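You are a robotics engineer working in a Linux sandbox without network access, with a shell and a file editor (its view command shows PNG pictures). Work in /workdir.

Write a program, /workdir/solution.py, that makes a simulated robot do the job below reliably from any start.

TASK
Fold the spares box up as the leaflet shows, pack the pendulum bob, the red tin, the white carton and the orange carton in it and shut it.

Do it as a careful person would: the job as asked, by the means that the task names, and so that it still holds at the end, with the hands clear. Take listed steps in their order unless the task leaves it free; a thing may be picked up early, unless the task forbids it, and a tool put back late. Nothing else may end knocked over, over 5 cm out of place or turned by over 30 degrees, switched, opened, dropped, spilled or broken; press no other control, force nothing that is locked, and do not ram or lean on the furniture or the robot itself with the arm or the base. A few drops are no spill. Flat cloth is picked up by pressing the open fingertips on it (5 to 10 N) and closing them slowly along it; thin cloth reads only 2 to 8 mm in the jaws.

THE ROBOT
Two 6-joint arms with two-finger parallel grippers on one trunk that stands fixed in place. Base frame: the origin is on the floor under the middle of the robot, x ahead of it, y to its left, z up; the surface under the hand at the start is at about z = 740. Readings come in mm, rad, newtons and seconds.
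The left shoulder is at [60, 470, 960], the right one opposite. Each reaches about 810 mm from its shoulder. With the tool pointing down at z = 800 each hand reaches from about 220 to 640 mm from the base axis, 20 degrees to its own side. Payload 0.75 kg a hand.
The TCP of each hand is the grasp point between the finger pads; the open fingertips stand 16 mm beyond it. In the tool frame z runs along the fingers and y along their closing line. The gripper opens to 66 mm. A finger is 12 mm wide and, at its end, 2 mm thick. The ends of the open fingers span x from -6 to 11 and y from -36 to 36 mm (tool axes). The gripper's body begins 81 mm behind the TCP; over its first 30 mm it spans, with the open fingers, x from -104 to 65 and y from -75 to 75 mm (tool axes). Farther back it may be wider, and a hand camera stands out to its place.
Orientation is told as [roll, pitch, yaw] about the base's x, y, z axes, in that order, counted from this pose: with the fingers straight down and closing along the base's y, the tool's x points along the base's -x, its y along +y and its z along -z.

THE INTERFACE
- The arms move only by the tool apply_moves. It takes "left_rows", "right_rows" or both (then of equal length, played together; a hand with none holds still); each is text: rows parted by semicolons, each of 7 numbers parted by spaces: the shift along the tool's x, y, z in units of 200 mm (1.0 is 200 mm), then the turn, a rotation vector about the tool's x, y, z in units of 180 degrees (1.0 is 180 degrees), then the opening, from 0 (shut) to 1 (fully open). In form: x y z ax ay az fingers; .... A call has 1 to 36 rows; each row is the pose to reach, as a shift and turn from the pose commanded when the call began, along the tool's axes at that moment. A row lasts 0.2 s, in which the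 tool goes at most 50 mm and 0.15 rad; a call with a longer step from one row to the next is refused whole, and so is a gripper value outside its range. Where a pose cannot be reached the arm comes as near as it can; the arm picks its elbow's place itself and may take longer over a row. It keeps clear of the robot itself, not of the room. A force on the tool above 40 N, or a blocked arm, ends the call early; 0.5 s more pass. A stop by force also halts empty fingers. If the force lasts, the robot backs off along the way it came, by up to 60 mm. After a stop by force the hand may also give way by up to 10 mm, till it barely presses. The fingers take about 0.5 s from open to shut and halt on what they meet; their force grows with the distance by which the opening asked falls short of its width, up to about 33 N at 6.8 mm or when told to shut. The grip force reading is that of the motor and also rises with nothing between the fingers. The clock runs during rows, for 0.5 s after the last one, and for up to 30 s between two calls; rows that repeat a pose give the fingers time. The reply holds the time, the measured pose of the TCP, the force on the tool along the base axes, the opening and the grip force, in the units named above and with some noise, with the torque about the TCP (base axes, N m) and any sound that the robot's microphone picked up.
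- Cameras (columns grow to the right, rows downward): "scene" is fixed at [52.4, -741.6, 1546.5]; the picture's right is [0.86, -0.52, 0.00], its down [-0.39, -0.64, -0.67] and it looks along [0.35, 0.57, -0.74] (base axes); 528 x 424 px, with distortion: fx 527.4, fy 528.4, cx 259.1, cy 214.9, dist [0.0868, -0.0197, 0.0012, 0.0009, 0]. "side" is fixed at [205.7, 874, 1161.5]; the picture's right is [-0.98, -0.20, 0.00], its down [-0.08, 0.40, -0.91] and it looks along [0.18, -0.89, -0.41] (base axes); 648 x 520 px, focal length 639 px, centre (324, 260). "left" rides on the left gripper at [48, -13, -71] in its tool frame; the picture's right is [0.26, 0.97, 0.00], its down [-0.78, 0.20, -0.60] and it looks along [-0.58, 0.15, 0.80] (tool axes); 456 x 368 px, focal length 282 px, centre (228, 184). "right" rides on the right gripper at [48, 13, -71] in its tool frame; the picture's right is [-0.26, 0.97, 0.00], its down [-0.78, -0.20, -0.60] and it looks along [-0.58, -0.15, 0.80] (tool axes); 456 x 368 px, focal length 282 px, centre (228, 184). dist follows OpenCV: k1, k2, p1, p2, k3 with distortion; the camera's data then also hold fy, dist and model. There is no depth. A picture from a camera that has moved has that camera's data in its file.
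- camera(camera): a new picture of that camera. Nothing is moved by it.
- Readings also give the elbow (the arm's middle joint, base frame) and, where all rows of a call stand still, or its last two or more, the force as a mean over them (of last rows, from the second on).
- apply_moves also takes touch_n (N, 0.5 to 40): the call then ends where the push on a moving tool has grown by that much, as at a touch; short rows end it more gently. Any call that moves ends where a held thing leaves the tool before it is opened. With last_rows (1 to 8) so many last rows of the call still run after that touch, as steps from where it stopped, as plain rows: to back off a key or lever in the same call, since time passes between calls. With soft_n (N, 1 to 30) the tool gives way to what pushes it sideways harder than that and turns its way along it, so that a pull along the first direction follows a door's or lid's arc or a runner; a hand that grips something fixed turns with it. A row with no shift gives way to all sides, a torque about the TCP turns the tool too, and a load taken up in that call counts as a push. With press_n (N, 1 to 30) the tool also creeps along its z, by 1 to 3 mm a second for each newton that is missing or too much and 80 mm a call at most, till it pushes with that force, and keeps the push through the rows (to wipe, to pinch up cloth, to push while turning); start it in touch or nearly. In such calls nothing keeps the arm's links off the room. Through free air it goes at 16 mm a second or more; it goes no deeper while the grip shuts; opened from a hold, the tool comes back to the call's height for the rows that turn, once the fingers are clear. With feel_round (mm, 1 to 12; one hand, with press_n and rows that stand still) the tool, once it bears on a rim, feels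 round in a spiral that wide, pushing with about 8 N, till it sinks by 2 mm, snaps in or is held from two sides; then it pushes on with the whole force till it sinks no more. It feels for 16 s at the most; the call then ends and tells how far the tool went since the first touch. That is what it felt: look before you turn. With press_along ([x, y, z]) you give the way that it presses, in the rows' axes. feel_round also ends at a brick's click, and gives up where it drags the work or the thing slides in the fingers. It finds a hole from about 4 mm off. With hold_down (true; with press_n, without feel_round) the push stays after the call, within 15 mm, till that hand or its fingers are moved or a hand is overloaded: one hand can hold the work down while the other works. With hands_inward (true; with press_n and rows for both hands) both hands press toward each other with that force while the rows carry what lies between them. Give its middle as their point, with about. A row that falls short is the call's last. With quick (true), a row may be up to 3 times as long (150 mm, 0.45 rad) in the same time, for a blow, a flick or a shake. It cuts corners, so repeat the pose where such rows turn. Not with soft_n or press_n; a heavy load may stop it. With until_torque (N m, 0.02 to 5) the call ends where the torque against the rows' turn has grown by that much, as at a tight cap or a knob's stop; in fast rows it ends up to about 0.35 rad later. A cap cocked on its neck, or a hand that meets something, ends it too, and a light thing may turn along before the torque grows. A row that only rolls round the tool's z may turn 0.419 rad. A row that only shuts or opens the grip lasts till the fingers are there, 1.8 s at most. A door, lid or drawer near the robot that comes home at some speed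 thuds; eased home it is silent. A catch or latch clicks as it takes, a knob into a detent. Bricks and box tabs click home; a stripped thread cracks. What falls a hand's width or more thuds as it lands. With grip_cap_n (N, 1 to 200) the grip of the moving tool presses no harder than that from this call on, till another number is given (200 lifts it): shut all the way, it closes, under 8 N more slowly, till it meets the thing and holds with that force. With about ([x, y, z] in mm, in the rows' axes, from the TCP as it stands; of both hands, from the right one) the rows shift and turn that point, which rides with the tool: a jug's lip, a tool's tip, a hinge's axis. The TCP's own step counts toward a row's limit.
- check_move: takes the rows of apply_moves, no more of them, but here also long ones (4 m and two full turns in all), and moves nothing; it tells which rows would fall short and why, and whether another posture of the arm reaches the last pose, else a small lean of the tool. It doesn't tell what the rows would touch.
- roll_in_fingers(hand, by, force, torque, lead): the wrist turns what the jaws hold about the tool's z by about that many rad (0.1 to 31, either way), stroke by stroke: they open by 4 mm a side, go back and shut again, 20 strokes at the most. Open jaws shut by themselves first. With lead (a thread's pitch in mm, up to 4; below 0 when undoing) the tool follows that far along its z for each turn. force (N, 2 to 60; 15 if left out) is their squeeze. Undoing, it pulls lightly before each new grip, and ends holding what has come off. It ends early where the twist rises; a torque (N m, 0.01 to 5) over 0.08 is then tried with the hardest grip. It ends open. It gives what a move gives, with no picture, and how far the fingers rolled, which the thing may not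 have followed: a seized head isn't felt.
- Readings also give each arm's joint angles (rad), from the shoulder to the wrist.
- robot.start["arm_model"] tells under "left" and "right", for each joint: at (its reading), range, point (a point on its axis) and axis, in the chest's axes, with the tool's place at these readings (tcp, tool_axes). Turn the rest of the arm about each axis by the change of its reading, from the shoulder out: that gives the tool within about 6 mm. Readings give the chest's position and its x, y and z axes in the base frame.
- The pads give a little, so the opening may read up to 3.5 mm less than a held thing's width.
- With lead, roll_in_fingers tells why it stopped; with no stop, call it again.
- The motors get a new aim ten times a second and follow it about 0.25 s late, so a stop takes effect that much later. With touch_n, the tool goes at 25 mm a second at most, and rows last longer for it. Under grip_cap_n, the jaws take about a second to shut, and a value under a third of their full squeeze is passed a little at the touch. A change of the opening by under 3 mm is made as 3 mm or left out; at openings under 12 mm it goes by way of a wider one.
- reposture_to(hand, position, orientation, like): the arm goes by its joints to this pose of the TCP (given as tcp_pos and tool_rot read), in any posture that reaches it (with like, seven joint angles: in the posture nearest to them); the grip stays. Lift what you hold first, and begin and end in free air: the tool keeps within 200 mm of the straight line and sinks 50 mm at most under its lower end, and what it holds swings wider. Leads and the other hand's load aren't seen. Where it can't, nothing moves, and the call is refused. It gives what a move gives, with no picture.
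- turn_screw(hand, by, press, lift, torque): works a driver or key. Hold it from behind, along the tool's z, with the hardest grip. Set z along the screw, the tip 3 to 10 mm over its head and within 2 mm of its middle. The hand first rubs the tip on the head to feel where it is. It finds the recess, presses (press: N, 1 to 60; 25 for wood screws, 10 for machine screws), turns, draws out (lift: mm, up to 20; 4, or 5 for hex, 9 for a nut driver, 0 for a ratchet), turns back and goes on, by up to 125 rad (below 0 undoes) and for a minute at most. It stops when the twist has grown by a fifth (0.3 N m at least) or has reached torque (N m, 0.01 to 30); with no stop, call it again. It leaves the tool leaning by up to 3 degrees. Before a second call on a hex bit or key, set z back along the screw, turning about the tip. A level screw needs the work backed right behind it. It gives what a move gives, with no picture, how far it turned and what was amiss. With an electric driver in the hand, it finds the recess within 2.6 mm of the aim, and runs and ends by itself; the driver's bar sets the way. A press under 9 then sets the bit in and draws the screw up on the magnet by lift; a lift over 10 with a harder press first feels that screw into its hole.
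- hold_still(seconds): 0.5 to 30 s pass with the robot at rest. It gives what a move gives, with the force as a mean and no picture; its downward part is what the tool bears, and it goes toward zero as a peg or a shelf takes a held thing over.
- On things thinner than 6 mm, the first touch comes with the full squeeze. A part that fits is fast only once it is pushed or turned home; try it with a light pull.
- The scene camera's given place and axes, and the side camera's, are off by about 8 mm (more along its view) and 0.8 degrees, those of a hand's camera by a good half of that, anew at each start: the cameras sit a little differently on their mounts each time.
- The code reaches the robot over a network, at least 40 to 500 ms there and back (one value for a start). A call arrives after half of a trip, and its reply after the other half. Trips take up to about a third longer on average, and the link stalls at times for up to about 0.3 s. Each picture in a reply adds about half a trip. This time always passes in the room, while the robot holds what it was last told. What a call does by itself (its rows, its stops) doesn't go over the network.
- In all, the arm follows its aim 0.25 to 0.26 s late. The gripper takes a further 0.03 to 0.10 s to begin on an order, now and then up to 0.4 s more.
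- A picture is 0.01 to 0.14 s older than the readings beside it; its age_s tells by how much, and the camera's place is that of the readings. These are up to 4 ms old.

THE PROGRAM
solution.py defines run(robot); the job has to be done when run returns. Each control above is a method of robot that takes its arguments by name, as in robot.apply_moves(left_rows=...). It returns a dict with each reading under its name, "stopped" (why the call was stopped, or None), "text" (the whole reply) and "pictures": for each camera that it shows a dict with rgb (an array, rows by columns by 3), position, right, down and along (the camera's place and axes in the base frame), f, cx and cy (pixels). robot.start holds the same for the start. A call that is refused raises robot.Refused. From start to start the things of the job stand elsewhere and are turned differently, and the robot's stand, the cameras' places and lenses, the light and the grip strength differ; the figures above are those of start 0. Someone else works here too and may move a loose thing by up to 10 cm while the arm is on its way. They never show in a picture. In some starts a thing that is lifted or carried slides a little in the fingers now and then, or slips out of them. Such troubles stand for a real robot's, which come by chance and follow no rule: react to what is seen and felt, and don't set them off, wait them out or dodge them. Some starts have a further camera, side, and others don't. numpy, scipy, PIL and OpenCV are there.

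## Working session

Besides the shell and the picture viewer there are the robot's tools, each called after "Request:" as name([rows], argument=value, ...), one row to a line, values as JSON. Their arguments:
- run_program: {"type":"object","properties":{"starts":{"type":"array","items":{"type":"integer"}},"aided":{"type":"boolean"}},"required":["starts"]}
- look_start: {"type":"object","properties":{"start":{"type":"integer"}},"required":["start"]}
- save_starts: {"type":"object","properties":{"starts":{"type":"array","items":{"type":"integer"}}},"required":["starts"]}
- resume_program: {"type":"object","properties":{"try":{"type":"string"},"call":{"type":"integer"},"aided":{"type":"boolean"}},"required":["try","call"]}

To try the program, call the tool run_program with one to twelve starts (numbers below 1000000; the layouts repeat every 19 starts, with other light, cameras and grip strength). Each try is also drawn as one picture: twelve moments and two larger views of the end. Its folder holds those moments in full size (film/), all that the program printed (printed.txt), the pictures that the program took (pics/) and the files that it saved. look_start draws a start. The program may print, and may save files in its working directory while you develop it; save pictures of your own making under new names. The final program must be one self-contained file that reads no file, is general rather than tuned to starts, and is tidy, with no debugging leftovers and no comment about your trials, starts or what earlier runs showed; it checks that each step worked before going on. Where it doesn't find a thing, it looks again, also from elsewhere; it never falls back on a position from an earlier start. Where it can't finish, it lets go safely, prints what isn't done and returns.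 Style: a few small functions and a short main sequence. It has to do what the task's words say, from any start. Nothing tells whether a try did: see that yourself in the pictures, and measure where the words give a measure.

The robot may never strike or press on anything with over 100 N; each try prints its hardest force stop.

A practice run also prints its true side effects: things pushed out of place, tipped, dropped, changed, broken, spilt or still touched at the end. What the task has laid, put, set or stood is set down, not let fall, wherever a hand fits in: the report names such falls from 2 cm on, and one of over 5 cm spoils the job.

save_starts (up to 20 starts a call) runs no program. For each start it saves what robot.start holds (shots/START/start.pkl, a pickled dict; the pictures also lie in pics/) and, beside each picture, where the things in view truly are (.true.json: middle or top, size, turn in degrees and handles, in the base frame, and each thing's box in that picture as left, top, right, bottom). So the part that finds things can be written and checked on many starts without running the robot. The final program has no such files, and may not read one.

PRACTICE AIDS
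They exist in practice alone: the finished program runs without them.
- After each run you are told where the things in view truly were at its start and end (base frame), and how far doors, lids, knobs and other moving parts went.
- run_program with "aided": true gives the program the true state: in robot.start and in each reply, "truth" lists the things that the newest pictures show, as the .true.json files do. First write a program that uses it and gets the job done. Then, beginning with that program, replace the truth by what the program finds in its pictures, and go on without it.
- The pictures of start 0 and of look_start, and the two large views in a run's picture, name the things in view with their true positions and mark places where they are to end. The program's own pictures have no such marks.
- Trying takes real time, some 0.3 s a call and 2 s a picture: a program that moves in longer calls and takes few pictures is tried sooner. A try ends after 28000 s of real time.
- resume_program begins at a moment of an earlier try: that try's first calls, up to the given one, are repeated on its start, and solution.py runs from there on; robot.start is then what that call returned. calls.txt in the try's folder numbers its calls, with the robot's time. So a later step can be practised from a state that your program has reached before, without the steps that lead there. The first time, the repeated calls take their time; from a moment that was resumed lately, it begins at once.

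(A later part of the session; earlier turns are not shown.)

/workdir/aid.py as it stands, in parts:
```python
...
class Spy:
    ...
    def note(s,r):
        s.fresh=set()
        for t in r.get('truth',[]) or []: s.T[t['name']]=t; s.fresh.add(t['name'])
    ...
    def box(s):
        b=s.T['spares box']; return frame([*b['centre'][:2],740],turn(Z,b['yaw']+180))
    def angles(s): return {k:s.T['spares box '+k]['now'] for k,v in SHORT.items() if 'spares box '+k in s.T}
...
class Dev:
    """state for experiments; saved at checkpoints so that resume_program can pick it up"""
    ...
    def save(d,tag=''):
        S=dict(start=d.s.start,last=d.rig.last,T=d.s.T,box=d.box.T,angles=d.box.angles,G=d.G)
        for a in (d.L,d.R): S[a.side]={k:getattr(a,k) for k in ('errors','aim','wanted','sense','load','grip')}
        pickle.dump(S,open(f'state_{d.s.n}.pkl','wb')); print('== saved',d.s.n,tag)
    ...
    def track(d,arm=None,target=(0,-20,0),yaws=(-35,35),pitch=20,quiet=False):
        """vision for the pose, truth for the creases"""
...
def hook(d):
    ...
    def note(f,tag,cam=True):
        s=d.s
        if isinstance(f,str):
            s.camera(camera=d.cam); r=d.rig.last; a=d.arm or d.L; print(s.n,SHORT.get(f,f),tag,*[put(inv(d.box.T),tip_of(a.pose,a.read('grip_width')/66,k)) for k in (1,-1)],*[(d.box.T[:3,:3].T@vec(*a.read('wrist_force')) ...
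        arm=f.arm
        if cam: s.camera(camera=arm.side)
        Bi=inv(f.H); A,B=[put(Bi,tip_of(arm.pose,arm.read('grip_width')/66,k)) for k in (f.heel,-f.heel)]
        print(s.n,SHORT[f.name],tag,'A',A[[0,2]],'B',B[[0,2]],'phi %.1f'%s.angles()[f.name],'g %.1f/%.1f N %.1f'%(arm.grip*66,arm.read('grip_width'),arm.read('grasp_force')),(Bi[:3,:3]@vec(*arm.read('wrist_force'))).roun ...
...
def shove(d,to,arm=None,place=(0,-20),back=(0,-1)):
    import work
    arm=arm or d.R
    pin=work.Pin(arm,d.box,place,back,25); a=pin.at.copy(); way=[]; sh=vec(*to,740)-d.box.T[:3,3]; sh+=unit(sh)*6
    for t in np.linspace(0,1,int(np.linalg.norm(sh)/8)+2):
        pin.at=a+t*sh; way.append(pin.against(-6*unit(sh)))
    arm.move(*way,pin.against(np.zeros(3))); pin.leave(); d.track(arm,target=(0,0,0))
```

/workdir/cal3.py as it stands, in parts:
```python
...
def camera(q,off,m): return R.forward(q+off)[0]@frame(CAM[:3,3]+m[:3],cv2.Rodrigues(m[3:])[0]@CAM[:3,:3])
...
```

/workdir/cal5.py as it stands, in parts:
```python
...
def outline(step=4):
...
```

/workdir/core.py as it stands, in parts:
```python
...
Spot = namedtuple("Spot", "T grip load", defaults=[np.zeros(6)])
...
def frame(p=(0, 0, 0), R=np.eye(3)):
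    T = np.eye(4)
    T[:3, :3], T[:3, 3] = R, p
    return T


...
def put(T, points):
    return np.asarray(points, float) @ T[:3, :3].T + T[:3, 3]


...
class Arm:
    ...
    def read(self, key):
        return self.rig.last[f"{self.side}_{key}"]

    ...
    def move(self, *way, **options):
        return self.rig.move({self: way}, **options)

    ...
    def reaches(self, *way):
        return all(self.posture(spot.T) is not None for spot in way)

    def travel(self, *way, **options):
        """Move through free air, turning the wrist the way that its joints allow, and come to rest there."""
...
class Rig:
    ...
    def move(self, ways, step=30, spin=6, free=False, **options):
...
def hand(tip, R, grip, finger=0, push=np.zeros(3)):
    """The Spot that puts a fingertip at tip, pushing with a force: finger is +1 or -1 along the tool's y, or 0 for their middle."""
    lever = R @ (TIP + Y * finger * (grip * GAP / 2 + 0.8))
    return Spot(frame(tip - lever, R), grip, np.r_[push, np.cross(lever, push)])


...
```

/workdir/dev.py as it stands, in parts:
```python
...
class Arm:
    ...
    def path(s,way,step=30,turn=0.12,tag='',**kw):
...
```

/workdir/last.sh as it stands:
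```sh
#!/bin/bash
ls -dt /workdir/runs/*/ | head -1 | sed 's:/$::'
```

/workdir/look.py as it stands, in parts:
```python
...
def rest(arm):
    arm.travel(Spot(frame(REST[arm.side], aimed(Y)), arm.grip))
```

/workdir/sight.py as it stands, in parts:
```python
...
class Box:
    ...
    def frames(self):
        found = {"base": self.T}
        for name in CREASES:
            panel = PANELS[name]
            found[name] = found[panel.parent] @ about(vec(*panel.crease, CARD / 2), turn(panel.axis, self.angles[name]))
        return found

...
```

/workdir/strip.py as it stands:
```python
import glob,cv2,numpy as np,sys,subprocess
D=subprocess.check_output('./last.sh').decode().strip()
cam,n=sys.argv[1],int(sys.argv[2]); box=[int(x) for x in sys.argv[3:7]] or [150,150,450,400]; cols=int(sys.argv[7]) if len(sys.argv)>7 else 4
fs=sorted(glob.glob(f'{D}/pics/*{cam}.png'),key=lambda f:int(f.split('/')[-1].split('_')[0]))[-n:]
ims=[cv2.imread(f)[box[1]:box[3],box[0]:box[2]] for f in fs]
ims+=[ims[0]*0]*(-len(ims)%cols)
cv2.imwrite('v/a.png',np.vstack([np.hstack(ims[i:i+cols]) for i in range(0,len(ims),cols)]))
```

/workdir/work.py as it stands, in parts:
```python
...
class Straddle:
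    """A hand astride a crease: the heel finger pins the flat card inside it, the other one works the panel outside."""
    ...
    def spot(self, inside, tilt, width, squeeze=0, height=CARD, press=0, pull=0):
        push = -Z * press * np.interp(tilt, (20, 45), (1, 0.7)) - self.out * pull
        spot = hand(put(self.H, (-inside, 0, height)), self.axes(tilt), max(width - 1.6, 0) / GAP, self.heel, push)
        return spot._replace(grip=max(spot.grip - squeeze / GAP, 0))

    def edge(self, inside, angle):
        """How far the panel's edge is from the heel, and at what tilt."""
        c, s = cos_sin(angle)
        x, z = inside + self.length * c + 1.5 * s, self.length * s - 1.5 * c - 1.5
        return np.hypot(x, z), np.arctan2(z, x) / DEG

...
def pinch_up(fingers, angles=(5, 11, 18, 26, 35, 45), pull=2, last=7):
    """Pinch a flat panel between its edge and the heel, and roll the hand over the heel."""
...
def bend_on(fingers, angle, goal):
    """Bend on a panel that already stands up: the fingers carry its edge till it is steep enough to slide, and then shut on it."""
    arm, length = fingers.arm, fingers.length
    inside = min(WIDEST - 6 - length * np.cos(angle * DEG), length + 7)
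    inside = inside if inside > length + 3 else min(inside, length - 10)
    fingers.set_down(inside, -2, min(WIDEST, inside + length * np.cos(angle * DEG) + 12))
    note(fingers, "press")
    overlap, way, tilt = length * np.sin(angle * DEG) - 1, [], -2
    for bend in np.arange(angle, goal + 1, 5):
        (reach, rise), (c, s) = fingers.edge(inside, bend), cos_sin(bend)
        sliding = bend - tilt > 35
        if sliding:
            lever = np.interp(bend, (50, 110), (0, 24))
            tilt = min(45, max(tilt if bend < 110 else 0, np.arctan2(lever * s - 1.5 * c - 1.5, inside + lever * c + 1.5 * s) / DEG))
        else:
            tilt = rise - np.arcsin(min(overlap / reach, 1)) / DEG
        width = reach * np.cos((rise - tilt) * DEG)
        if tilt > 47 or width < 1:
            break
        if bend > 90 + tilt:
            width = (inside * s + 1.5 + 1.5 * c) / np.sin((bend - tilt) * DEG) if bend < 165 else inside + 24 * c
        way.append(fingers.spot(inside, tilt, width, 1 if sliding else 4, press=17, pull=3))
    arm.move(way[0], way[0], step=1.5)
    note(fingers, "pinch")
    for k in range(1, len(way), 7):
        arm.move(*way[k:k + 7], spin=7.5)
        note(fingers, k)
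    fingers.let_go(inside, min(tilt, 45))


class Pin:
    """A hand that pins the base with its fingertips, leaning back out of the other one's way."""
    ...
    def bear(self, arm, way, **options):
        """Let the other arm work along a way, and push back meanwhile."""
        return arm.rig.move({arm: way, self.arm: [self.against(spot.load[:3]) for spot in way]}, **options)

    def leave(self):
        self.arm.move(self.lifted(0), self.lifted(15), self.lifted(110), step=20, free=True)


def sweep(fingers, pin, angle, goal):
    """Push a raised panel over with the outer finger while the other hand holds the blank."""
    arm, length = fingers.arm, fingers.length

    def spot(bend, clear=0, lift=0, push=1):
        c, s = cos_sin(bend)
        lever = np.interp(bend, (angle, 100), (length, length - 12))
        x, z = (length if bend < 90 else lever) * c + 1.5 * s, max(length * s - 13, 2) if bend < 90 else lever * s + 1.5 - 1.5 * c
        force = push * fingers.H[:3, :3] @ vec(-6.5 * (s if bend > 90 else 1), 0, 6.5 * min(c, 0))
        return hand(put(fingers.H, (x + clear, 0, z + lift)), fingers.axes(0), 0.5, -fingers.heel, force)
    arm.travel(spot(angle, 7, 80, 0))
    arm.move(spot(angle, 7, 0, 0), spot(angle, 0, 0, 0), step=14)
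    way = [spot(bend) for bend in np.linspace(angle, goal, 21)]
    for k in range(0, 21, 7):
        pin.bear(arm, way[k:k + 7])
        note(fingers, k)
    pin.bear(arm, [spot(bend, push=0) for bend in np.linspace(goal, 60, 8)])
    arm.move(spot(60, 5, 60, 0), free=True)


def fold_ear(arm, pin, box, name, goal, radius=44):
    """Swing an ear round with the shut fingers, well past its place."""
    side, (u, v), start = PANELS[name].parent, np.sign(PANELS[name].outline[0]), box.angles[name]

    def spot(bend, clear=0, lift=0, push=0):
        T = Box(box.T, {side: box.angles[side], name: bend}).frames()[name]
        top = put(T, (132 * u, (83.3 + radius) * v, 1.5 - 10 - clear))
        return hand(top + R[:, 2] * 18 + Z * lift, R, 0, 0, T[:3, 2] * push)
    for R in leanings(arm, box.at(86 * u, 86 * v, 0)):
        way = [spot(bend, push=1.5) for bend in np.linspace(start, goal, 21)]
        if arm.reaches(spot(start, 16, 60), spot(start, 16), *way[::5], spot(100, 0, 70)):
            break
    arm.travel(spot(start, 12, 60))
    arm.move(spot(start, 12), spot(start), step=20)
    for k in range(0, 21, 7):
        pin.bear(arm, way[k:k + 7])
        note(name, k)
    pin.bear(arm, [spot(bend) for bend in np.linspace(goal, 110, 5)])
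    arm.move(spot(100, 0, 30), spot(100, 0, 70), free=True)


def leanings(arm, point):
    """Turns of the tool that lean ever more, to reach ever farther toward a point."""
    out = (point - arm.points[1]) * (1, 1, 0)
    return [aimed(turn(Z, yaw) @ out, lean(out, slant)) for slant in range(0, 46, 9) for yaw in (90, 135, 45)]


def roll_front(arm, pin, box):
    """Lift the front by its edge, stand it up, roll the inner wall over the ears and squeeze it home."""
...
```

View /workdir/v/a.png

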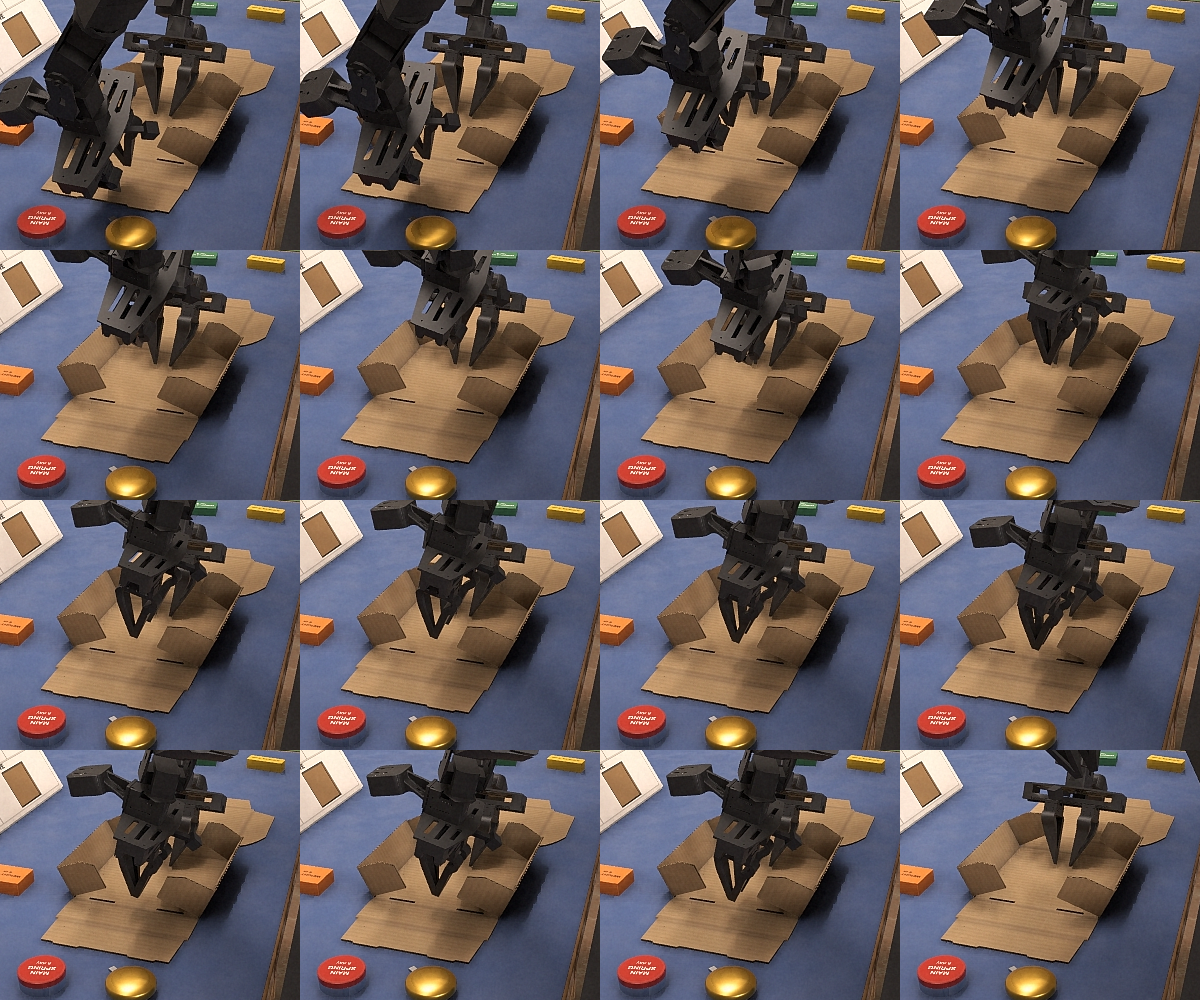

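```bash
cd /workdir; head -11 runs/050_start14/log.txt
```

```text
283 track [-0.7 -1.   0.2 -0.  -0.1  0.5] 272 {'RS': 0.2, 'LS': -0.7, 'RF': 0.6, 'LF': 0.1, 'RB': -0.5, 'LB': -0.7} box 391 -166 -3 | RS=65.4 LS=63.4 RF=81.5 LF=81.0
286 I press A [-14.9   4.7] B [51.   0.6] phi -0.1 g 65.6/64.5 N 0.0 [ 8 -4 18] 391 -166 -3 
288 I pinch A [-6.7  3.4] B [47.6  1.5] phi 0.0 g 48.6/52.7 N 13.6 [ 7 -3 15] 391 -166 -3 
290 I 5 A [-5.8  3.2] B [48.1  4.7] phi 2.2 g 48.6/52.4 N 12.5 [14 -7 15] 391 -166 -3 
292 I 11 A [-5.5  3.5] B [47.1  9.7] phi 5.3 g 48.6/51.3 N 9.1 [17 -9 11] 391 -166 -3 
294 I 18 A [-5.   3.9] B [44.  14.8] phi 10.4 g 45.5/48.6 N 11.5 [15 -9 12] 391 -168 -3 
296 I 26 A [-5.4  3.8] B [41.6 20.5] phi 13.9 g 45.5/48.3 N 10.8 [14 -8 13] 391 -168 -2 
298 I 35 A [-3.8  3.9] B [33.9 23.7] phi 1.1 g 42.4/41.0 N 0.1 [ 8 -5 10] 391 -170 -2 
300 I open A [-11.3  11.3] B [48.3 42.9] phi 1.1 g 66.0/65.9 N 0.0 [-5  3 -4] 390 -177 -2 
305 track [-0.5 -0.2  0.2  0.1 -0.1 -0.2] 397 {'I': 0.9, 'RS': 0.0, 'LS': -0.5, 'RF': 1.0, 'LF': 0.6, 'RB': -0.2, 'LB': 0.1} box 390 -177 -2 | I~1.1 RS=65.4 LS=63.4 RF=81.3 LF=80.9
313 track [-1.2 -1.9 -0.   0.  -0.1 -0. ] 255 {'I': 0.5, 'RS': 0.2, 'LS': -0.8, 'RF': 0.3, 'LF': 0.7, 'RB': -0.0, 'LB': -0.6} box 389 -101 -2 | I=1.1 RS=65.4 LS=63.4 RF=81.0 LF=80.5
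```

```bash
cd /workdir; cat > solution.py <<'E'
import sys; sys.path.insert(0,'/workdir')
from aid import *
from work import *
@guard
def run(s):
    d=Dev(s,('044_start14',273)); R,L=d.R,d.L; hook(d); s.hide=('RB','LB')
    R.move(Spot(frame(Z*60)@R.pose,R.grip),free=True); rest(L)
    shove(d,(385,-170))
    for k in range(3):
        pinch_up(Straddle(R,d.box,'inner wall'),last=4); d.track()
        if d.box.angles['inner wall']>9: break
    shove(d,(378,-100))
    pin=Pin(R,d.box,(0,-35),(0,-1),30); d.track(L,target=(0,90,0)); d.save()
    roll_front(L,pin,d.box)
    d.track(L,target=(0,60,0))
    d.save(); s.camera(camera='side'); s.camera(camera='scene')
E
```

```text
(no output)
```

Request:
resume_program(try="044_start14", call=273, aided=true)

```text
start 14: the program ran to its end; ended at 594 s after 111 calls; force stops 0; side effects: wp is still touched; picture: runs/051_start14/film.png
truly, at the start (base frame, mm): spares box middle [365.0, -130.0, 741.0], turned 171.0 degrees; pendulum bob middle [343.0, 99.0, 749.0], turned -134.0 degrees; spares box inside top [365.0, -131.0, 743.0], turned 171.0 degrees; red tin middle [439.0, 160.0, 749.0], turned 12.0 degrees; white carton middle [322.0, 244.0, 749.0], turned 73.0 degrees; orange carton middle [583.0, -30.0, 750.0], turned -1.0 degrees; spares box right side middle [255.0, -112.0, 741.0], turned to 0.0 degrees (shut 90.0, open 0.0); spares box back wall middle [348.0, -240.0, 741.0], turned to -0.0 degrees (shut 90.0, open 0.0); spares box front wall middle [382.0, -20.0, 741.0], turned to -0.0 degrees (shut 90.0, open 0.0); spares box right back ear middle [238.0, -222.0, 741.0], turned to 0.0 degrees (shut 90.0, open 0.0); spares box left side middle [475.0, -147.0, 741.0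], turned to 0.0 degrees (shut 90.0, open 0.0); spares box right front ear middle [273.0, -1.0, 741.0], turned to -0.0 degrees (shut 90.0, open 0.0); spares box wall top middle [387.0, 8.0, 741.0], turned to -0.0 degrees (shut 90.0, open 0.0); spares box left back ear middle [458.0, -256.0, 741.0], turned to 0.0 degrees (shut 90.0, open 0.0); spares box inner wall middle [391.0, 35.0, 741.0], turned to 0.0 degrees (shut 90.0, open 0.0); spares box left front ear middle [492.0, -36.0, 741.0], turned to -0.0 degrees (shut 90.0, open 0.0)
truly, at the end (base frame, mm): spares box middle [392.0, -102.0, 741.0], turned 178.0 degrees; pendulum bob middle [346.0, 144.0, 749.0], turned -126.0 degrees; spares box inside top [392.0, -104.0, 743.0], turned 178.0 degrees; red tin middle [439.0, 160.0, 749.0], turned 12.0 degrees; white carton middle [322.0, 244.0, 749.0], turned 73.0 degrees; orange carton middle [583.0, -30.0, 750.0], turned -1.0 degrees; spares box back wall middle [387.0, -213.0, 741.0], turned to 0.1 degrees (shut 90.0, open 0.0); spares box left back ear middle [457.0, -193.0, 773.0], turned to 80.0 degrees (shut 90.0, open 0.0); spares box right back ear middle [320.0, -188.0, 773.0], turned to 78.7 degrees (shut 90.0, open 0.0); spares box left side middle [486.0, -106.0, 765.0], turned to 71.5 degrees (shut 90.0, open 0.0); spares box right side middle [298.0, -98.0, 765.0], turned to 71.6 degrees (shut 90.0, open 0.0); spares box front wall middle [396.0, -3.0, 762.0], turned to 57.6 degrees (shut 90.0, open 0.0); spares box left front ear middle [462.0, -18.0, 774.0], turned to 81.8 degrees (shut 90.0, open 0.0); spares box right front ear middle [329.0, -12.0, 774.0], turned to 82.2 degrees (shut 90.0, open 0.0); spares box inner wall middle [396.0,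 10.0, 813.0], turned to 33.1 degrees (shut 90.0, open 0.0); spares box wall top middle [397.0, 12.0, 786.0], turned to 8.1 degrees (shut 90.0, open 0.0)
truly, parts that move: spares box right side turns from 90 (shut) to 0 (open) degrees: 0 at the start, 0 to 73 on the way, 71.6 at the end; spares box back wall turns from 90 (shut) to 0 (open) degrees: -0 at the start, -0 to 0.1 on the way, 0.1 at the end; spares box front wall turns from 90 (shut) to 0 (open) degrees: -0 at the start, -0.5 to 101 on the way, 57.6 at the end; spares box right back ear turns from 90 (shut) to 0 (open) degrees: 0 at the start, 0 to 79.3 on the way, 78.7 at the end; spares box left side turns from 90 (shut) to 0 (open) degrees: 0 at the start, 0 to 73.4 on the way, 71.5 at the end; spares box right front ear turns from 90 (shut) to 0 (open) degrees: -0 at the start, -0 to 135.5 on the way, 82.2 at the end; spares box wall top turns from 90 (shut) to 0 (open) degrees: -0 at the start, -1.2 to 19.4 on the way, 8.1 at the end; spares box left back ear turns from 90 (shut) to 0 (open) degrees: 0 at the start, 0 to 80.6 on the way, 80 at the end
```

```bash
cd /workdir; D=$(./last.sh); cat $D/log.txt; python3 strip.py side 16
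```

```text
283 track [-0.8 -0.   0.3  0.1 -0.1 -0.3] 258 {'RS': 0.1, 'LS': -1.2, 'RF': 0.8, 'LF': -0.0, 'RB': -0.4, 'LB': -0.7} box 391 -167 -2 | RS=65.4 LS=63.4 RF=81.5 LF=81.1
286 I press A [-15.1   5.3] B [50.9  1.3] phi -0.1 g 65.6/64.5 N 0.1 [-13   8  17] 391 -167 -2 
288 I pinch A [-5.1  3.4] B [45.9  1.1] phi 0.8 g 45.6/49.4 N 13.0 [13 -6 16] 391 -167 -2 
290 I 5 A [-4.5  3.2] B [46.2  4. ] phi 4.2 g 45.6/49.1 N 13.0 [11 -6 17] 391 -167 -2 
292 I 11 A [-4.8  3.4] B [45.5  9.1] phi 7.9 g 45.6/49.1 N 12.3 [14 -7 14] 391 -167 -2 
294 I 18 A [-4.6  4. ] B [44.6 15.3] phi 11.1 g 45.6/48.9 N 12.6 [12 -7 15] 391 -167 -2 
296 I 26 A [-5.3  3.3] B [42.  20.9] phi 15.1 g 45.6/48.9 N 11.8 [11 -6 15] 391 -167 -2 
298 I 35 A [-3.4  4.4] B [39.4 28.4] phi 23.3 g 45.6/47.5 N 7.0 [10 -6 13] 391 -167 -2 
300 I 45 A [-2.1  4.1] B [31.5 30.8] phi 6.0 g 42.5/41.3 N 0.0 [ 6 -5  8] 391 -170 -2 
302 I open A [-8.9  7. ] B [43.8 49.1] phi 6.0 g 66.0/65.9 N 0.0 [-1  1 -8] 391 -178 -2 
307 track [-1.  -0.8  0.4  0.1 -0.  -0.1] 390 {'T': 1.2, 'I': 0.8, 'RS': -0.0, 'LS': -1.2, 'RF': 0.3, 'LF': 1.1, 'RB': -0.2, 'LB': -0.5} box 391 -178 -2 | T~-1.2 I~6.0 RS=65.4 LS=63.4 RF=81.3 LF=80.9
310 I press A [-15.9   5.4] B [49.8  0.9] phi 6.0 g 65.6/64.3 N 0.1 [-11   6  19] 391 -178 -2 
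312 I pinch A [-2.7  3.6] B [46.4  1.5] phi 7.5 g 45.6/47.5 N 6.9 [14 -7 16] 391 -179 -2 
314 I 5 A [-2.   3.9] B [45.5  4.9] phi 11.5 g 42.5/45.9 N 12.8 [-2  2 16] 391 -179 -2 
316 I 11 A [-1.   4.1] B [45.1  9.6] phi 16.1 g 42.5/44.8 N 8.9 [14 -7 13] 391 -179 -2 
318 I 18 A [-1.5  4. ] B [43.7 14.4] phi 20.4 g 42.5/44.8 N 8.2 [14 -8 12] 391 -179 -2 
320 I 26 A [-1.9  4.2] B [41.3 20.5] phi 25.0 g 42.5/44.6 N 8.3 [14 -9 12] 391 -180 -2 
322 I 35 A [-2.3  4.4] B [37.8 26.7] phi 31.6 g 42.5/44.3 N 7.5 [11 -8 11] 391 -180 -2 
324 I 45 A [-1.3  5.7] B [34.4 34.1] phi 40.9 g 42.5/44.0 N 6.8 [ 7 -5 10] 391 -180 -2 
326 I open A [-9.3  6.5] B [43.5 48.6] phi 16.2 g 66.0/65.9 N 0.2 [-1  1 -7] 390 -185 -2 
331 track [-0.8 -0.9  0.1  0.  -0.1  0.1] 369 {'I': 0.7, 'RS': -0.0, 'LS': 0.6, 'RF': 1.5, 'LF': 0.7, 'RB': -0.3, 'LB': -0.4} box 390 -185 -2 | I~16.2 RS=65.4 LS=63.4 RF=81.2 LF=80.8
339 track [-1.  -0.9  0.2  0.  -0.1 -0.1] 268 {'I': 1.3, 'RS': 0.3, 'LS': -1.1, 'RF': 0.5, 'LF': 0.2, 'RB': -0.3, 'LB': -0.3} box 392 -102 -2 | I=16.2 RS=65.4 LS=63.4 RF=80.9 LF=80.4
345 track [-3.4 -1.3 -0.1 -0.   0.  -0.9] 112 {'I': 0.3, 'RS': 2.2, 'LS': 0.0, 'RF': -0.0, 'LF': 0.0, 'RB': 0.0, 'LB': 0.0} box 392 -102 -2 | I~16.2 RS=65.4 LS=63.4 RF=80.9 LF=80.4
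== saved 345 
349 front push [ -3.8 174.8   5.8] [ -4.3 143.3  23.1] [10 -4 -5] [ 3 -1  8] gL 34.3 1.0 box 392 -102 -2 | F=2.7 T=2.2 I=19.9 RS=65.4 LS=63.4 RF=80.9 LF=80.4  
351 front 12 [ -5.3 171.4  14.2] [ -5.9 140.2  31.1] [12 -9 -8] [ 1 -1 10] gL 34.0 0.6 box 392 -102 -2 | F=6.5 T=3.5 I=21.7 RS=65.4 LS=63.4 RF=80.9 LF=80.4  
353 front 38 [ -5.2 153.   45.8] [ -7.  121.3  62.7] [ 2  0 -9] [-3 -5 10] gL 34.3 1.0 box 392 -102 -2 | F=23.0 T=8.2 I=29.5 RS=65.4 LS=63.4 RF=80.9 LF=80.4  
355 front 64 [ -2.3 119.7  74.8] [-5.4 88.1 91.6] [-4  7 -2] [0 0 9] gL 34.3 0.6 box 392 -102 -2 | F=54.6 T=7.3 I=27.4 RS=65.4 LS=63.4 RF=80.9 LF=80.4  
357 front 90 [ 0.6 82.6 91.7] [ -3.8  51.4 108.2] [-8 12  2] [-1 -2 11] gL 34.0 0.1 box 392 -102 -2 | F=80.1 T=6.3 I=26.3 RS=65.4 LS=63.4 RF=84.9 LF=84.6  
359 roll 40 [-5.6 57.2 83. ] [-10.5  25.9  99.4] [-8 13  4] [ 0 -3 12] gL 34.0 0.0 box 392 -102 -2 | F=96.2 T=7.9 I=29.6 RS=66.1 LS=64.5 RF=105.0 LF=105.6  
361 roll 80 [-5.  43.6 68. ] [-9.7 12.8 84.2] [-7  8 13] [ 3  1 10] gL 33.5 0.1 box 392 -102 -2 | F=100.0 T=16.3 I=47.1 RS=68.3 LS=68.2 RF=122.4 LF=122.5  
363 roll shut [-4.6 44.  66.1] [-4.6 42.4 66.1] [-9 13  8] [2 2 9] gL 0.0 22.8 box 392 -102 -2 | F=99.3 T=16.4 I=52.8 RS=69.3 LS=69.3 RF=124.8 LF=124.7  
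365 roll open [-4.1 89.7 62.5] [-4.5 41.7 63.3] [ 10 -18   5] [ 2  1 10] gL 46.4 1.7 box 392 -102 -2 | F=99.6 T=17.4 I=54.7 RS=69.7 LS=69.6 RF=128.7 LF=128.8  
367 roll 105 [-3.9 82.3 60.4] [-4.4 41.  61.4] [-12  16  17] [0 1 8] gL 39.7 0.1 box 392 -102 -2 | F=101.0 T=18.1 I=55.7 RS=70.1 LS=71.5 RF=134.7 LF=132.5  
369 roll 130 [-4.1 68.6 59.5] [-4.4 41.2 60.6] [-2 -4 23] [1 0 9] gL 25.9 0.1 box 392 -102 -2 | F=100.8 T=18.9 I=56.3 RS=71.1 LS=72.0 RF=135.5 LF=134.1  
371 roll 155 [-3.6 63.  59.4] [-3.9 44.4 60.5] [  5 -14  18] [1 1 9] gL 17.0 3.0 box 392 -102 -2 | F=100.1 T=19.4 I=56.8 RS=71.4 LS=72.0 RF=135.0 LF=134.2  
373 roll 180 [-3.1 61.8 59.8] [-3.3 54.8 60.3] [  6 -16  15] [1 0 8] gL 5.4 1.6 box 392 -102 -2 | F=99.0 T=19.1 I=57.9 RS=71.2 LS=71.7 RF=132.9 LF=132.2  
375 roll squeeze [-3.1 59.1 60. ] [-3.2 57.5 60.1] [ 2 -9 15] [0 1 9] gL 0.0 23.6 box 392 -102 -2 | F=98.1 T=19.2 I=58.7 RS=71.6 LS=72.1 RF=131.2 LF=130.4  
377 roll free [-2.7 72.4 59.1] [-3.5 45.5 60.8] [  2 -13  17] [1 1 9] gL 25.4 0.0 box 392 -102 -2 | F=98.0 T=18.8 I=59.2 RS=73.0 LS=73.4 RF=128.6 LF=127.8  
382 track [-1.1 -0.2  0.1 -0.  -0.  -0.4] 301 {'F': 0.0, 'T': 0.8, 'I': -1.3, 'RS': -0.1, 'LS': -0.2, 'RF': -0.1, 'LF': 0.4, 'RB': 0.0, 'LB': -0.3} box 392 -102 -2 | F=57.6 T=8.1 I=33.1 RS=71.6 LS=71.5 RF=82.2 LF=81.8
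== saved 382 
```

View /workdir/v/a.png

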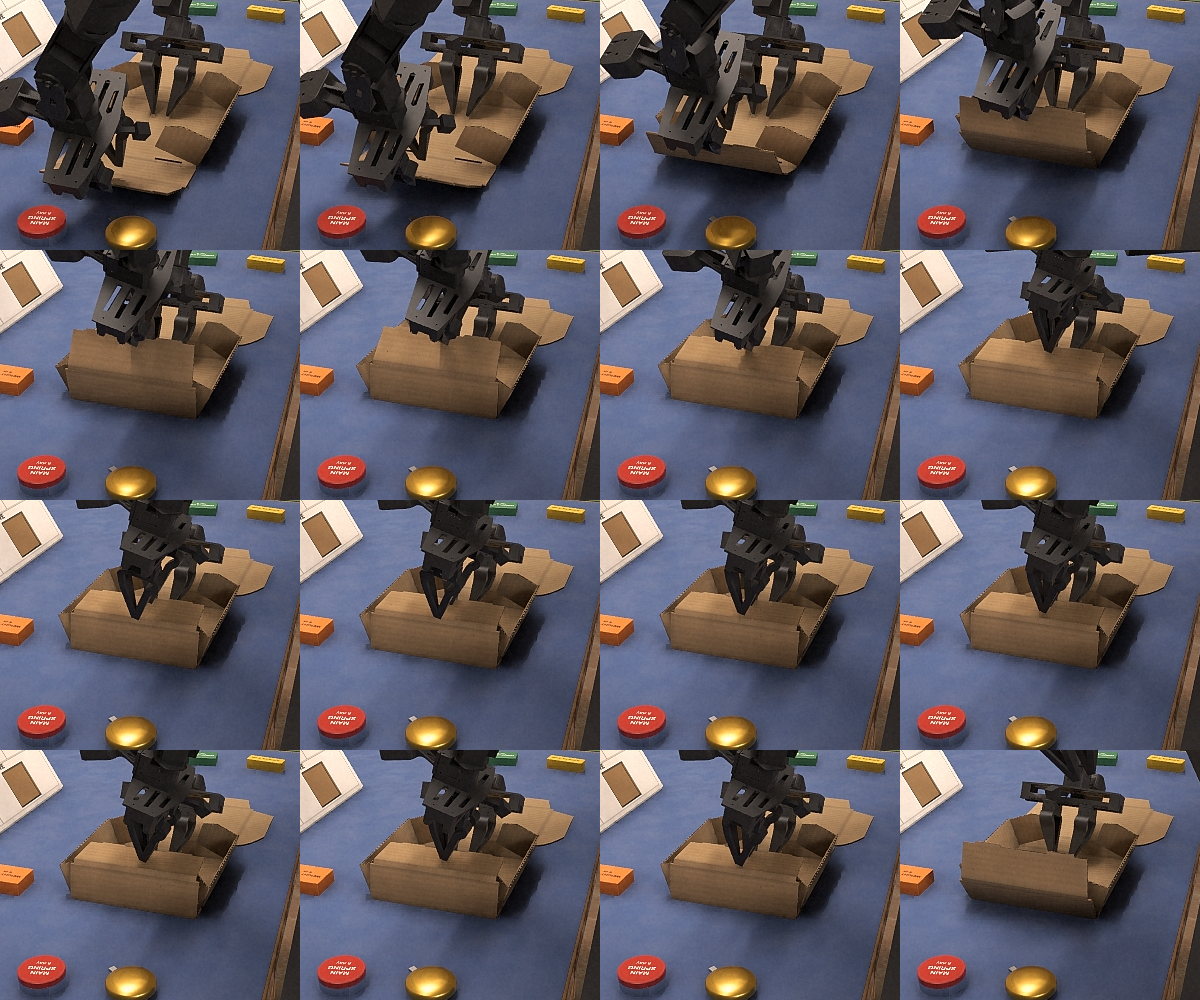

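```bash
cd /workdir; python3 - <<'E'
s=open('work.py').read()
s=s.replace("def sweep(fingers, pin, angle, goal):","def sweep(fingers, pin, angle, goal, hold=0):")
s=s.replace("""        note(fingers, k)
    pin.bear(arm, [spot(bend, push=0)""","""        note(fingers, k)
    for _ in range(hold):
        arm.rig.robot.hold_still(seconds=30)
        note(fingers, "held")
    pin.bear(arm, [spot(bend, push=0)""")
open('work.py','w').write(s)
E
cat > solution.py <<'E'
import sys; sys.path.insert(0,'/workdir')
from aid import *
from work import *
@guard
def run(s):
    d=Dev(s,('040_start14',179)); R,L=d.R,d.L; hook(d)
    L.move(Spot(frame(Z*60)@L.pose,L.grip),free=True)
    pin=Pin(L,d.box,(0,60),(0,1),40); d.track(target=(0,-70,0))
    for name,goal,hold in (('right side',130,1),('right side',130,2),('left side',165,0),('left side',172,0)):
        sweep(Straddle(R,d.box,name),pin,d.box.angles[name],goal,hold); d.track(target=(0,-70,0))
E
```

```text
(no output)
```

Request:
resume_program(try="040_start14", call=179, aided=true)

```text
start 14: the program ran to its end; ended at 468 s after 69 calls; force stops 0; side effects: wp is still touched; picture: runs/052_start14/film.png
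truly, at the start (base frame, mm): spares box middle [365.0, -130.0, 741.0], turned 171.0 degrees; pendulum bob middle [343.0, 99.0, 749.0], turned -134.0 degrees; spares box inside top [365.0, -131.0, 743.0], turned 171.0 degrees; red tin middle [439.0, 160.0, 749.0], turned 12.0 degrees; white carton middle [322.0, 244.0, 749.0], turned 73.0 degrees; orange carton middle [583.0, -30.0, 750.0], turned -1.0 degrees; spares box right side middle [255.0, -112.0, 741.0], turned to 0.0 degrees (shut 90.0, open 0.0); spares box back wall middle [348.0, -240.0, 741.0], turned to -0.0 degrees (shut 90.0, open 0.0); spares box front wall middle [382.0, -20.0, 741.0], turned to -0.0 degrees (shut 90.0, open 0.0); spares box right back ear middle [238.0, -222.0, 741.0], turned to 0.0 degrees (shut 90.0, open 0.0); spares box left side middle [475.0, -147.0, 741.0], turned to 0.0 degrees (shut 90.0, open 0.0); spares box right front ear middle [273.0, -1.0, 741.0], turned to -0.0 degrees (shut 90.0, open 0.0); spares box wall top middle [387.0, 8.0, 741.0], turned to -0.0 degrees (shut 90.0, open 0.0); spares box left back ear middle [458.0, -256.0, 741.0], turned to 0.0 degrees (shut 90.0, open 0.0); spares box inner wall middle [391.0, 35.0, 741.0], turned to 0.0 degrees (shut 90.0, open 0.0); spares box left front ear middle [492.0, -36.0, 741.0], turned to -0.0 degrees (shut 90.0, open 0.0)
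truly, at the end (base frame, mm): spares box middle [382.0, -139.0, 741.0], turned 177.0 degrees; pendulum bob middle [343.0, 99.0, 749.0], turned -134.0 degrees; spares box inside top [382.0, -140.0, 743.0], turned 177.0 degrees; red tin middle [439.0, 160.0, 749.0], turned 12.0 degrees; white carton middle [322.0, 244.0, 749.0], turned 73.0 degrees; orange carton middle [583.0, -30.0, 750.0], turned -1.0 degrees; spares box front wall middle [388.0, -27.0, 742.0], turned to 0.0 degrees (shut 90.0, open 0.0); spares box wall top middle [390.0, 0.0, 742.0], turned to -0.0 degrees (shut 90.0, open 0.0); spares box inner wall middle [391.0, 28.0, 742.0], turned to -0.0 degrees (shut 90.0, open 0.0); spares box left front ear middle [482.0, -32.0, 765.0], turned to -9.7 degrees (shut 90.0, open 0.0); spares box right front ear middle [298.0, -21.0, 766.0], turned to -0.4 degrees (shut 90.0, open 0.0); spares box left side middle [471.0, -143.0, 766.0], turned to 84.5 degrees (shut 90.0, open 0.0); spares box right side middle [292.0, -134.0, 766.0], turned to 82.0 degrees (shut 90.0, open 0.0); spares box back wall middle [376.0, -250.0, 742.0], turned to 0.0 degrees (shut 90.0, open 0.0); spares box left back ear middle [470.0, -254.0, 765.0], turned to -9.7 degrees (shut 90.0, open 0.0); spares box right back ear middle [286.0, -244.0, 766.0], turned to -0.4 degrees (shut 90.0, open 0.0)
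truly, parts that move: spares box right side turns from 90 (shut) to 0 (open) degrees: 0 at the start, 0 to 139.2 on the way, 82 at the end; spares box back wall turns from 90 (shut) to 0 (open) degrees: -0 at the start, -0 to 0.1 on the way, 0 at the end; spares box front wall turns from 90 (shut) to 0 (open) degrees: -0 at the start, -0 to 0.1 on the way, 0 at the end; spares box right back ear turns from 90 (shut) to 0 (open) degrees: 0 at the start, -9.7 to 0 on the way, -0.4 at the end; spares box left side turns from 90 (shut) to 0 (open) degrees: 0 at the start, 0 to 145.9 on the way, 84.5 at the end; spares box right front ear turns from 90 (shut) to 0 (open) degrees: -0 at the start, -9.7 to -0 on the way, -0.4 at the end; spares box wall top turns from 90 (shut) to 0 (open) degrees: -0 at the start, -0 to -0 on the way, -0 at the end; spares box left back ear turns from 90 (shut) to 0 (open) degrees: 0 at the start, -25.9 to 0 on the way, -9.7 at the end
```

```bash
cd /workdir; D=$(./last.sh); cat $D/log.txt
```

```text
186 track [ 0.4 -0.3  0.  -0.  -0.   0.4] 330 {'RS': -2.1, 'LS': 0.8} box 381 -139 -4 | RS=75.5 LS=74.4
190 RS 0 A [-44.2  42.6] B [-9.4 41.8] phi 107.8 g 33.0/33.2 N 0.7 [ 1 -1 -9] 381 -139 -3 
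192 RS 7 A [-55.6  38.8] B [-20.8  38.2] phi 123.7 g 33.0/33.2 N 0.8 [9 8 3] 381 -139 -3 
194 RS 14 A [-63.3  32.8] B [-28.5  32.3] phi 136.7 g 33.0/33.2 N 1.9 [11  9  7] 381 -139 -3 
196 RS held A [-63.3  32.8] B [-28.5  32.3] phi 138.5 g 33.0/33.2 N 1.9 [11  9  7] 381 -138 -3 
202 track [ 0.9 -0.7  0.2 -0.1  0.  -0.3] 314 {'RS': -1.5, 'LS': 1.0} box 381 -138 -3 | RS=81.3 LS=74.4
206 RS 0 A [-47.8  42.2] B [-13.   41.3] phi 112.8 g 33.0/33.2 N 0.4 [7 6 2] 381 -138 -3 
208 RS 7 A [-55.9  38.1] B [-21.1  37.5] phi 124.9 g 33.0/33.2 N 1.8 [9 9 2] 381 -138 -3 
210 RS 14 A [-62.8  32.8] B [-28.   32.3] phi 136.7 g 33.0/33.2 N 2.1 [11 10  8] 381 -138 -3 
212 RS held A [-62.8  32.8] B [-28.   32.3] phi 138.9 g 33.0/33.2 N 2.1 [11 10  8] 382 -138 -3 
214 RS held A [-62.8  32.8] B [-28.   32.3] phi 139.2 g 33.0/33.2 N 2.1 [11 10  8] 382 -138 -3 
220 track [ 0.4 -0.8  0.  -0.1  0.   0.1] 322 {'RS': -1.4, 'LS': 0.6} box 382 -138 -3 | RS=82.1 LS=74.3
224 LS 0 A [-49.3  35.7] B [-14.5  35.1] phi 116.4 g 33.0/33.2 N 1.2 [13 10 -4] 382 -138 -3 
226 LS 7 A [-60.3  29.6] B [-25.2  29.4] phi 135.7 g 33.0/33.5 N 2.2 [15 10  0] 382 -138 -3 
228 LS 14 A [-62.5  22.9] B [-28.   23.7] phi 143.7 g 33.0/32.9 N 1.0 [ 6  4 18] 382 -138 -3 
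234 track [ 0.9 -1.  -0.1 -0.  -0.  -0.1] 328 {'RS': -1.8, 'LS': 0.2, 'LF': -0.7, 'LB': 0.3} box 382 -138 -3 | RS=82.1 LS=81.8 LF=-6.9 LB=-6.9
238 LS 0 A [-54.9  32.5] B [-20.1  31.7] phi 125.9 g 33.0/33.2 N 1.3 [14 11 -5] 382 -138 -3 
240 LS 7 A [-62.7  26.2] B [-27.6  26.1] phi 140.1 g 33.0/33.5 N 2.1 [14 10  3] 382 -139 -3 
242 LS 14 A [-61.2  19.6] B [-26.7  20.5] phi 145.9 g 33.0/32.9 N 0.2 [ 4  2 20] 382 -139 -3 
248 track [ 0.6  0.2 -0.3  0.   0.  -0.2] 333 {'RS': -0.9, 'LS': -0.2, 'LF': -0.3, 'LB': -0.4} box 382 -139 -3 | RS=82.0 LS=84.5 LF=-9.7 LB=-9.7
```

```bash
cd /workdir
python3 - <<'E'
s=open('work.py').read()
a=s.index('def fold_ear'); b=s.index('def leanings')
s=s[:a]+'''def swing(arm, pin, box, name, point, goal, back):
    """Swing a standing panel round with the shut fingers, which bear on a point of its upper edge."""
    start = box.angles[name]

    def spot(bend, clear=0, lift=0, push=0):
        T = Box(box.T, {**box.angles, name: bend}).frames()[name]
        top = put(T, (*point, 1.5 - 10 - clear))
        return hand(top + R[:, 2] * 18 + Z * lift, R, 0, 0, T[:3, 2] * push)
    for R in leanings(arm, put(box.frames()[name], (*point, 0))):
        way = [spot(bend, push=1.5) for bend in np.linspace(start, goal, int(goal - start) // 7 + 3)]
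        if arm.reaches(spot(start, 16, 60), spot(start, 16), *way[::3], way[-1], spot(back, 0, 70)):
            break
    arm.travel(spot(start, 12, 60))
    arm.move(spot(start, 12), spot(start), step=20)
    pin.bear(arm, way)
    note(name, "bent")
    pin.bear(arm, [spot(bend) for bend in np.linspace(goal, back, 5)])
    arm.move(spot(back, 2, 30), spot(back, 2, 70), free=True)


def fold_ear(arm, pin, box, name):
    u, v = np.sign(PANELS[name].outline[0])
    swing(arm, pin, box, name, (132 * u, 127 * v), 150, 100)


def true_side(arm, pin, box, name):
    swing(arm, pin, box, name, (np.sign(PANELS[name].crease[0]) * 134, 45), 94, 78)


'''+s[b:]
open('work.py','w').write(s)
E
cat > solution.py <<'E'
import sys; sys.path.insert(0,'/workdir')
from aid import *
from work import *
@guard
def run(s):
    d=Dev(s,('040_start14',179)); R,L=d.R,d.L; hook(d)
    L.move(Spot(frame(Z*60)@L.pose,L.grip),free=True)
    pin=Pin(L,d.box,(0,60),(0,1),40); d.track(target=(0,-70,0))
    for name in ('right side','left side'):
        sweep(Straddle(R,d.box,name),pin,d.box.angles[name],142,1); d.track(target=(0,-70,0))
    for name in ('left back ear','right back ear'):
        fold_ear(R,pin,d.box,name); d.track(target=(0,-70,0))
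    pin.leave(); rest(L); s.hide=('RB','LB')
    shove(d,(378,-170)); d.save()
    for k in range(4):
        pinch_up(Straddle(R,d.box,'inner wall'),last=4); d.track()
        if d.box.angles['inner wall']>9: break
    shove(d,(378,-100))
    pin=Pin(R,d.box,(0,-35),(0,-1),30); d.track(L,target=(0,90,0))
    for name in ('left front ear','right front ear'):
        fold_ear(L,pin,d.box,name); d.track(L,target=(0,90,0))
    for name in ('left side','right side'):
        true_side(L,pin,d.box,name); d.track(L,target=(0,90,0))
    d.save()
    roll_front(L,pin,d.box)
    d.track(L,target=(0,60,0))
    d.save(); s.camera(camera='side'); s.camera(camera='scene')
E
```

```text
(no output)
```

Request:
resume_program(try="040_start14", call=179, aided=true)

```text
start 14: the program ran to its end; ended at 409 s after 49 calls; force stops 0; side effects: wp is still touched; picture: runs/053_start14/film.png
truly, at the start (base frame, mm): spares box middle [365.0, -130.0, 741.0], turned 171.0 degrees; pendulum bob middle [343.0, 99.0, 749.0], turned -134.0 degrees; spares box inside top [365.0, -131.0, 743.0], turned 171.0 degrees; red tin middle [439.0, 160.0, 749.0], turned 12.0 degrees; white carton middle [322.0, 244.0, 749.0], turned 73.0 degrees; orange carton middle [583.0, -30.0, 750.0], turned -1.0 degrees; spares box right side middle [255.0, -112.0, 741.0], turned to 0.0 degrees (shut 90.0, open 0.0); spares box back wall middle [348.0, -240.0, 741.0], turned to -0.0 degrees (shut 90.0, open 0.0); spares box front wall middle [382.0, -20.0, 741.0], turned to -0.0 degrees (shut 90.0, open 0.0); spares box right back ear middle [238.0, -222.0, 741.0], turned to 0.0 degrees (shut 90.0, open 0.0); spares box left side middle [475.0, -147.0, 741.0], turned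 to 0.0 degrees (shut 90.0, open 0.0); spares box right front ear middle [273.0, -1.0, 741.0], turned to -0.0 degrees (shut 90.0, open 0.0); spares box wall top middle [387.0, 8.0, 741.0], turned to -0.0 degrees (shut 90.0, open 0.0); spares box left back ear middle [458.0, -256.0, 741.0], turned to 0.0 degrees (shut 90.0, open 0.0); spares box inner wall middle [391.0, 35.0, 741.0], turned to 0.0 degrees (shut 90.0, open 0.0); spares box left front ear middle [492.0, -36.0, 741.0], turned to -0.0 degrees (shut 90.0, open 0.0)
truly, at the end (base frame, mm): spares box middle [381.0, -139.0, 741.0], turned 176.0 degrees; pendulum bob middle [343.0, 99.0, 749.0], turned -134.0 degrees; spares box inside top [381.0, -141.0, 743.0], turned 176.0 degrees; red tin middle [439.0, 160.0, 749.0], turned 12.0 degrees; white carton middle [322.0, 244.0, 749.0], turned 73.0 degrees; orange carton middle [583.0, -30.0, 750.0], turned -1.0 degrees; spares box front wall middle [389.0, -28.0, 742.0], turned to 0.0 degrees (shut 90.0, open 0.0); spares box wall top middle [391.0, 0.0, 742.0], turned to -0.0 degrees (shut 90.0, open 0.0); spares box inner wall middle [392.0, 27.0, 742.0], turned to -0.0 degrees (shut 90.0, open 0.0); spares box left front ear middle [481.0, -34.0, 765.0], turned to -0.5 degrees (shut 90.0, open 0.0); spares box right front ear middle [295.0, -21.0, 766.0], turned to -11.0 degrees (shut 90.0, open 0.0); spares box left side middle [473.0, -146.0, 765.0], turned to 76.1 degrees (shut 90.0, open 0.0); spares box right side middle [293.0, -133.0, 766.0], turned to 86.5 degrees (shut 90.0, open 0.0); spares box left back ear middle [441.0, -231.0, 772.0], turned to 81.0 degrees (shut 90.0, open 0.0); spares box back wall middle [373.0, -250.0, 741.0], turned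 to 0.0 degrees (shut 90.0, open 0.0); spares box right back ear middle [280.0, -243.0, 766.0], turned to -11.0 degrees (shut 90.0, open 0.0)
truly, parts that move: spares box right side turns from 90 (shut) to 0 (open) degrees: 0 at the start, 0 to 145.1 on the way, 86.5 at the end; spares box back wall turns from 90 (shut) to 0 (open) degrees: -0 at the start, -0 to -0 on the way, 0 at the end; spares box front wall turns from 90 (shut) to 0 (open) degrees: -0 at the start, -0 to 0.1 on the way, 0 at the end; spares box right back ear turns from 90 (shut) to 0 (open) degrees: 0 at the start, -25 to 0 on the way, -11 at the end; spares box left side turns from 90 (shut) to 0 (open) degrees: 0 at the start, 0 to 138 on the way, 76.1 at the end; spares box right front ear turns from 90 (shut) to 0 (open) degrees: -0 at the start, -25 to -0 on the way, -11 at the end; spares box wall top turns from 90 (shut) to 0 (open) degrees: -0 at the start, -0 to -0 on the way, -0 at the end; spares box left back ear turns from 90 (shut) to 0 (open) degrees: 0 at the start, -7.2 to 155 on the way, 81 at the end
```

```bash
cd /workdir; D=$(./last.sh); cat $D/log.txt | sed -E 's/track .*\} box/track/'; python3 strip.py side 16
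```

```text
186 track 381 -139 -4 | RS=75.5 LS=74.4
190 RS 0 A [-46.4  42.9] B [-11.6  42.1] phi 111.1 g 33.0/33.2 N 0.7 [7 7 1] 381 -139 -3 
192 RS 7 A [-58.   37.5] B [-23.2  37. ] phi 128.0 g 33.0/33.2 N 1.1 [10  9  3] 381 -139 -3 
194 RS 14 A [-66.6  29.9] B [-31.5  29.3] phi 142.2 g 33.0/33.5 N 2.7 [10 10 13] 381 -139 -3 
196 RS held A [-66.6  29.9] B [-31.5  29.3] phi 145.1 g 33.0/33.5 N 2.7 [10 10 13] 382 -138 -3 
202 track 382 -138 -3 | RS=86.6 LS=74.4 RF=-11.1 RB=-11.1
206 LS 0 A [-45.   37.9] B [-10.3  37.1] phi 107.7 g 33.0/33.2 N 0.9 [10  7 -6] 382 -139 -3 
208 LS 7 A [-59.  32.] B [-24.2  31.2] phi 130.7 g 33.0/33.2 N 1.6 [13 10 -3] 382 -139 -3 
210 LS 14 A [-61.9  28.4] B [-27.1  28.5] phi 137.1 g 33.0/33.2 N 2.5 [7 4 4] 382 -139 -4 
212 LS held A [-61.9  28.4] B [-27.1  28.5] phi 138.0 g 33.0/33.2 N 2.5 [7 4 4] 381 -139 -4 
218 track 381 -139 -4 | RS=86.5 LS=82.2 RF=-11.0 RB=-11.0
222 LB bent [-9.8 57.3  5.8] [11.8 57.2  5.9] [ 3 -3 12] [-10 -11   4] gL 20.0 0.6 box 381 -139 -4 | RS=86.5 LS=78.7 RF=-11.0 RB=-11.0 LB=154.8  
228 track 381 -139 -4 | RS=86.5 LS=76.1 RF=-11.0 RB=-11.0 LB=81.0
Traceback (most recent call last):
  File "/workdir/aid.py", line 36, in run
    try: f(Spy(robot))
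         ~^^^^^^^^^^^^
  File "solution.py", line 12, in run
    fold_ear(R,pin,d.box,name); d.track(target=(0,-70,0))
    ~~~~~~~~^^^^^^^^^^^^^^^^^^
  File "/workdir/work.py", line 180, in fold_ear
    swing(arm, pin, box, name, (132 * u, 127 * v), 150, 100)
    ~~~~~^^^^^^^^^^^^^^^^^^^^^^^^^^^^^^^^^^^^^^^^^^^^^^^^^^^
  File "/workdir/work.py", line 170, in swing
    arm.travel(spot(start, 12, 60))
    ~~~~~~~~~~^^^^^^^^^^^^^^^^^^^^^
  File "/workdir/core.py", line 192, in travel
    raise Stuck(f"the {self.side} hand cannot reach {spot.T[:3, 3].round()}")
core.Stuck: the right hand cannot reach [ 248. -251.  845.]
```

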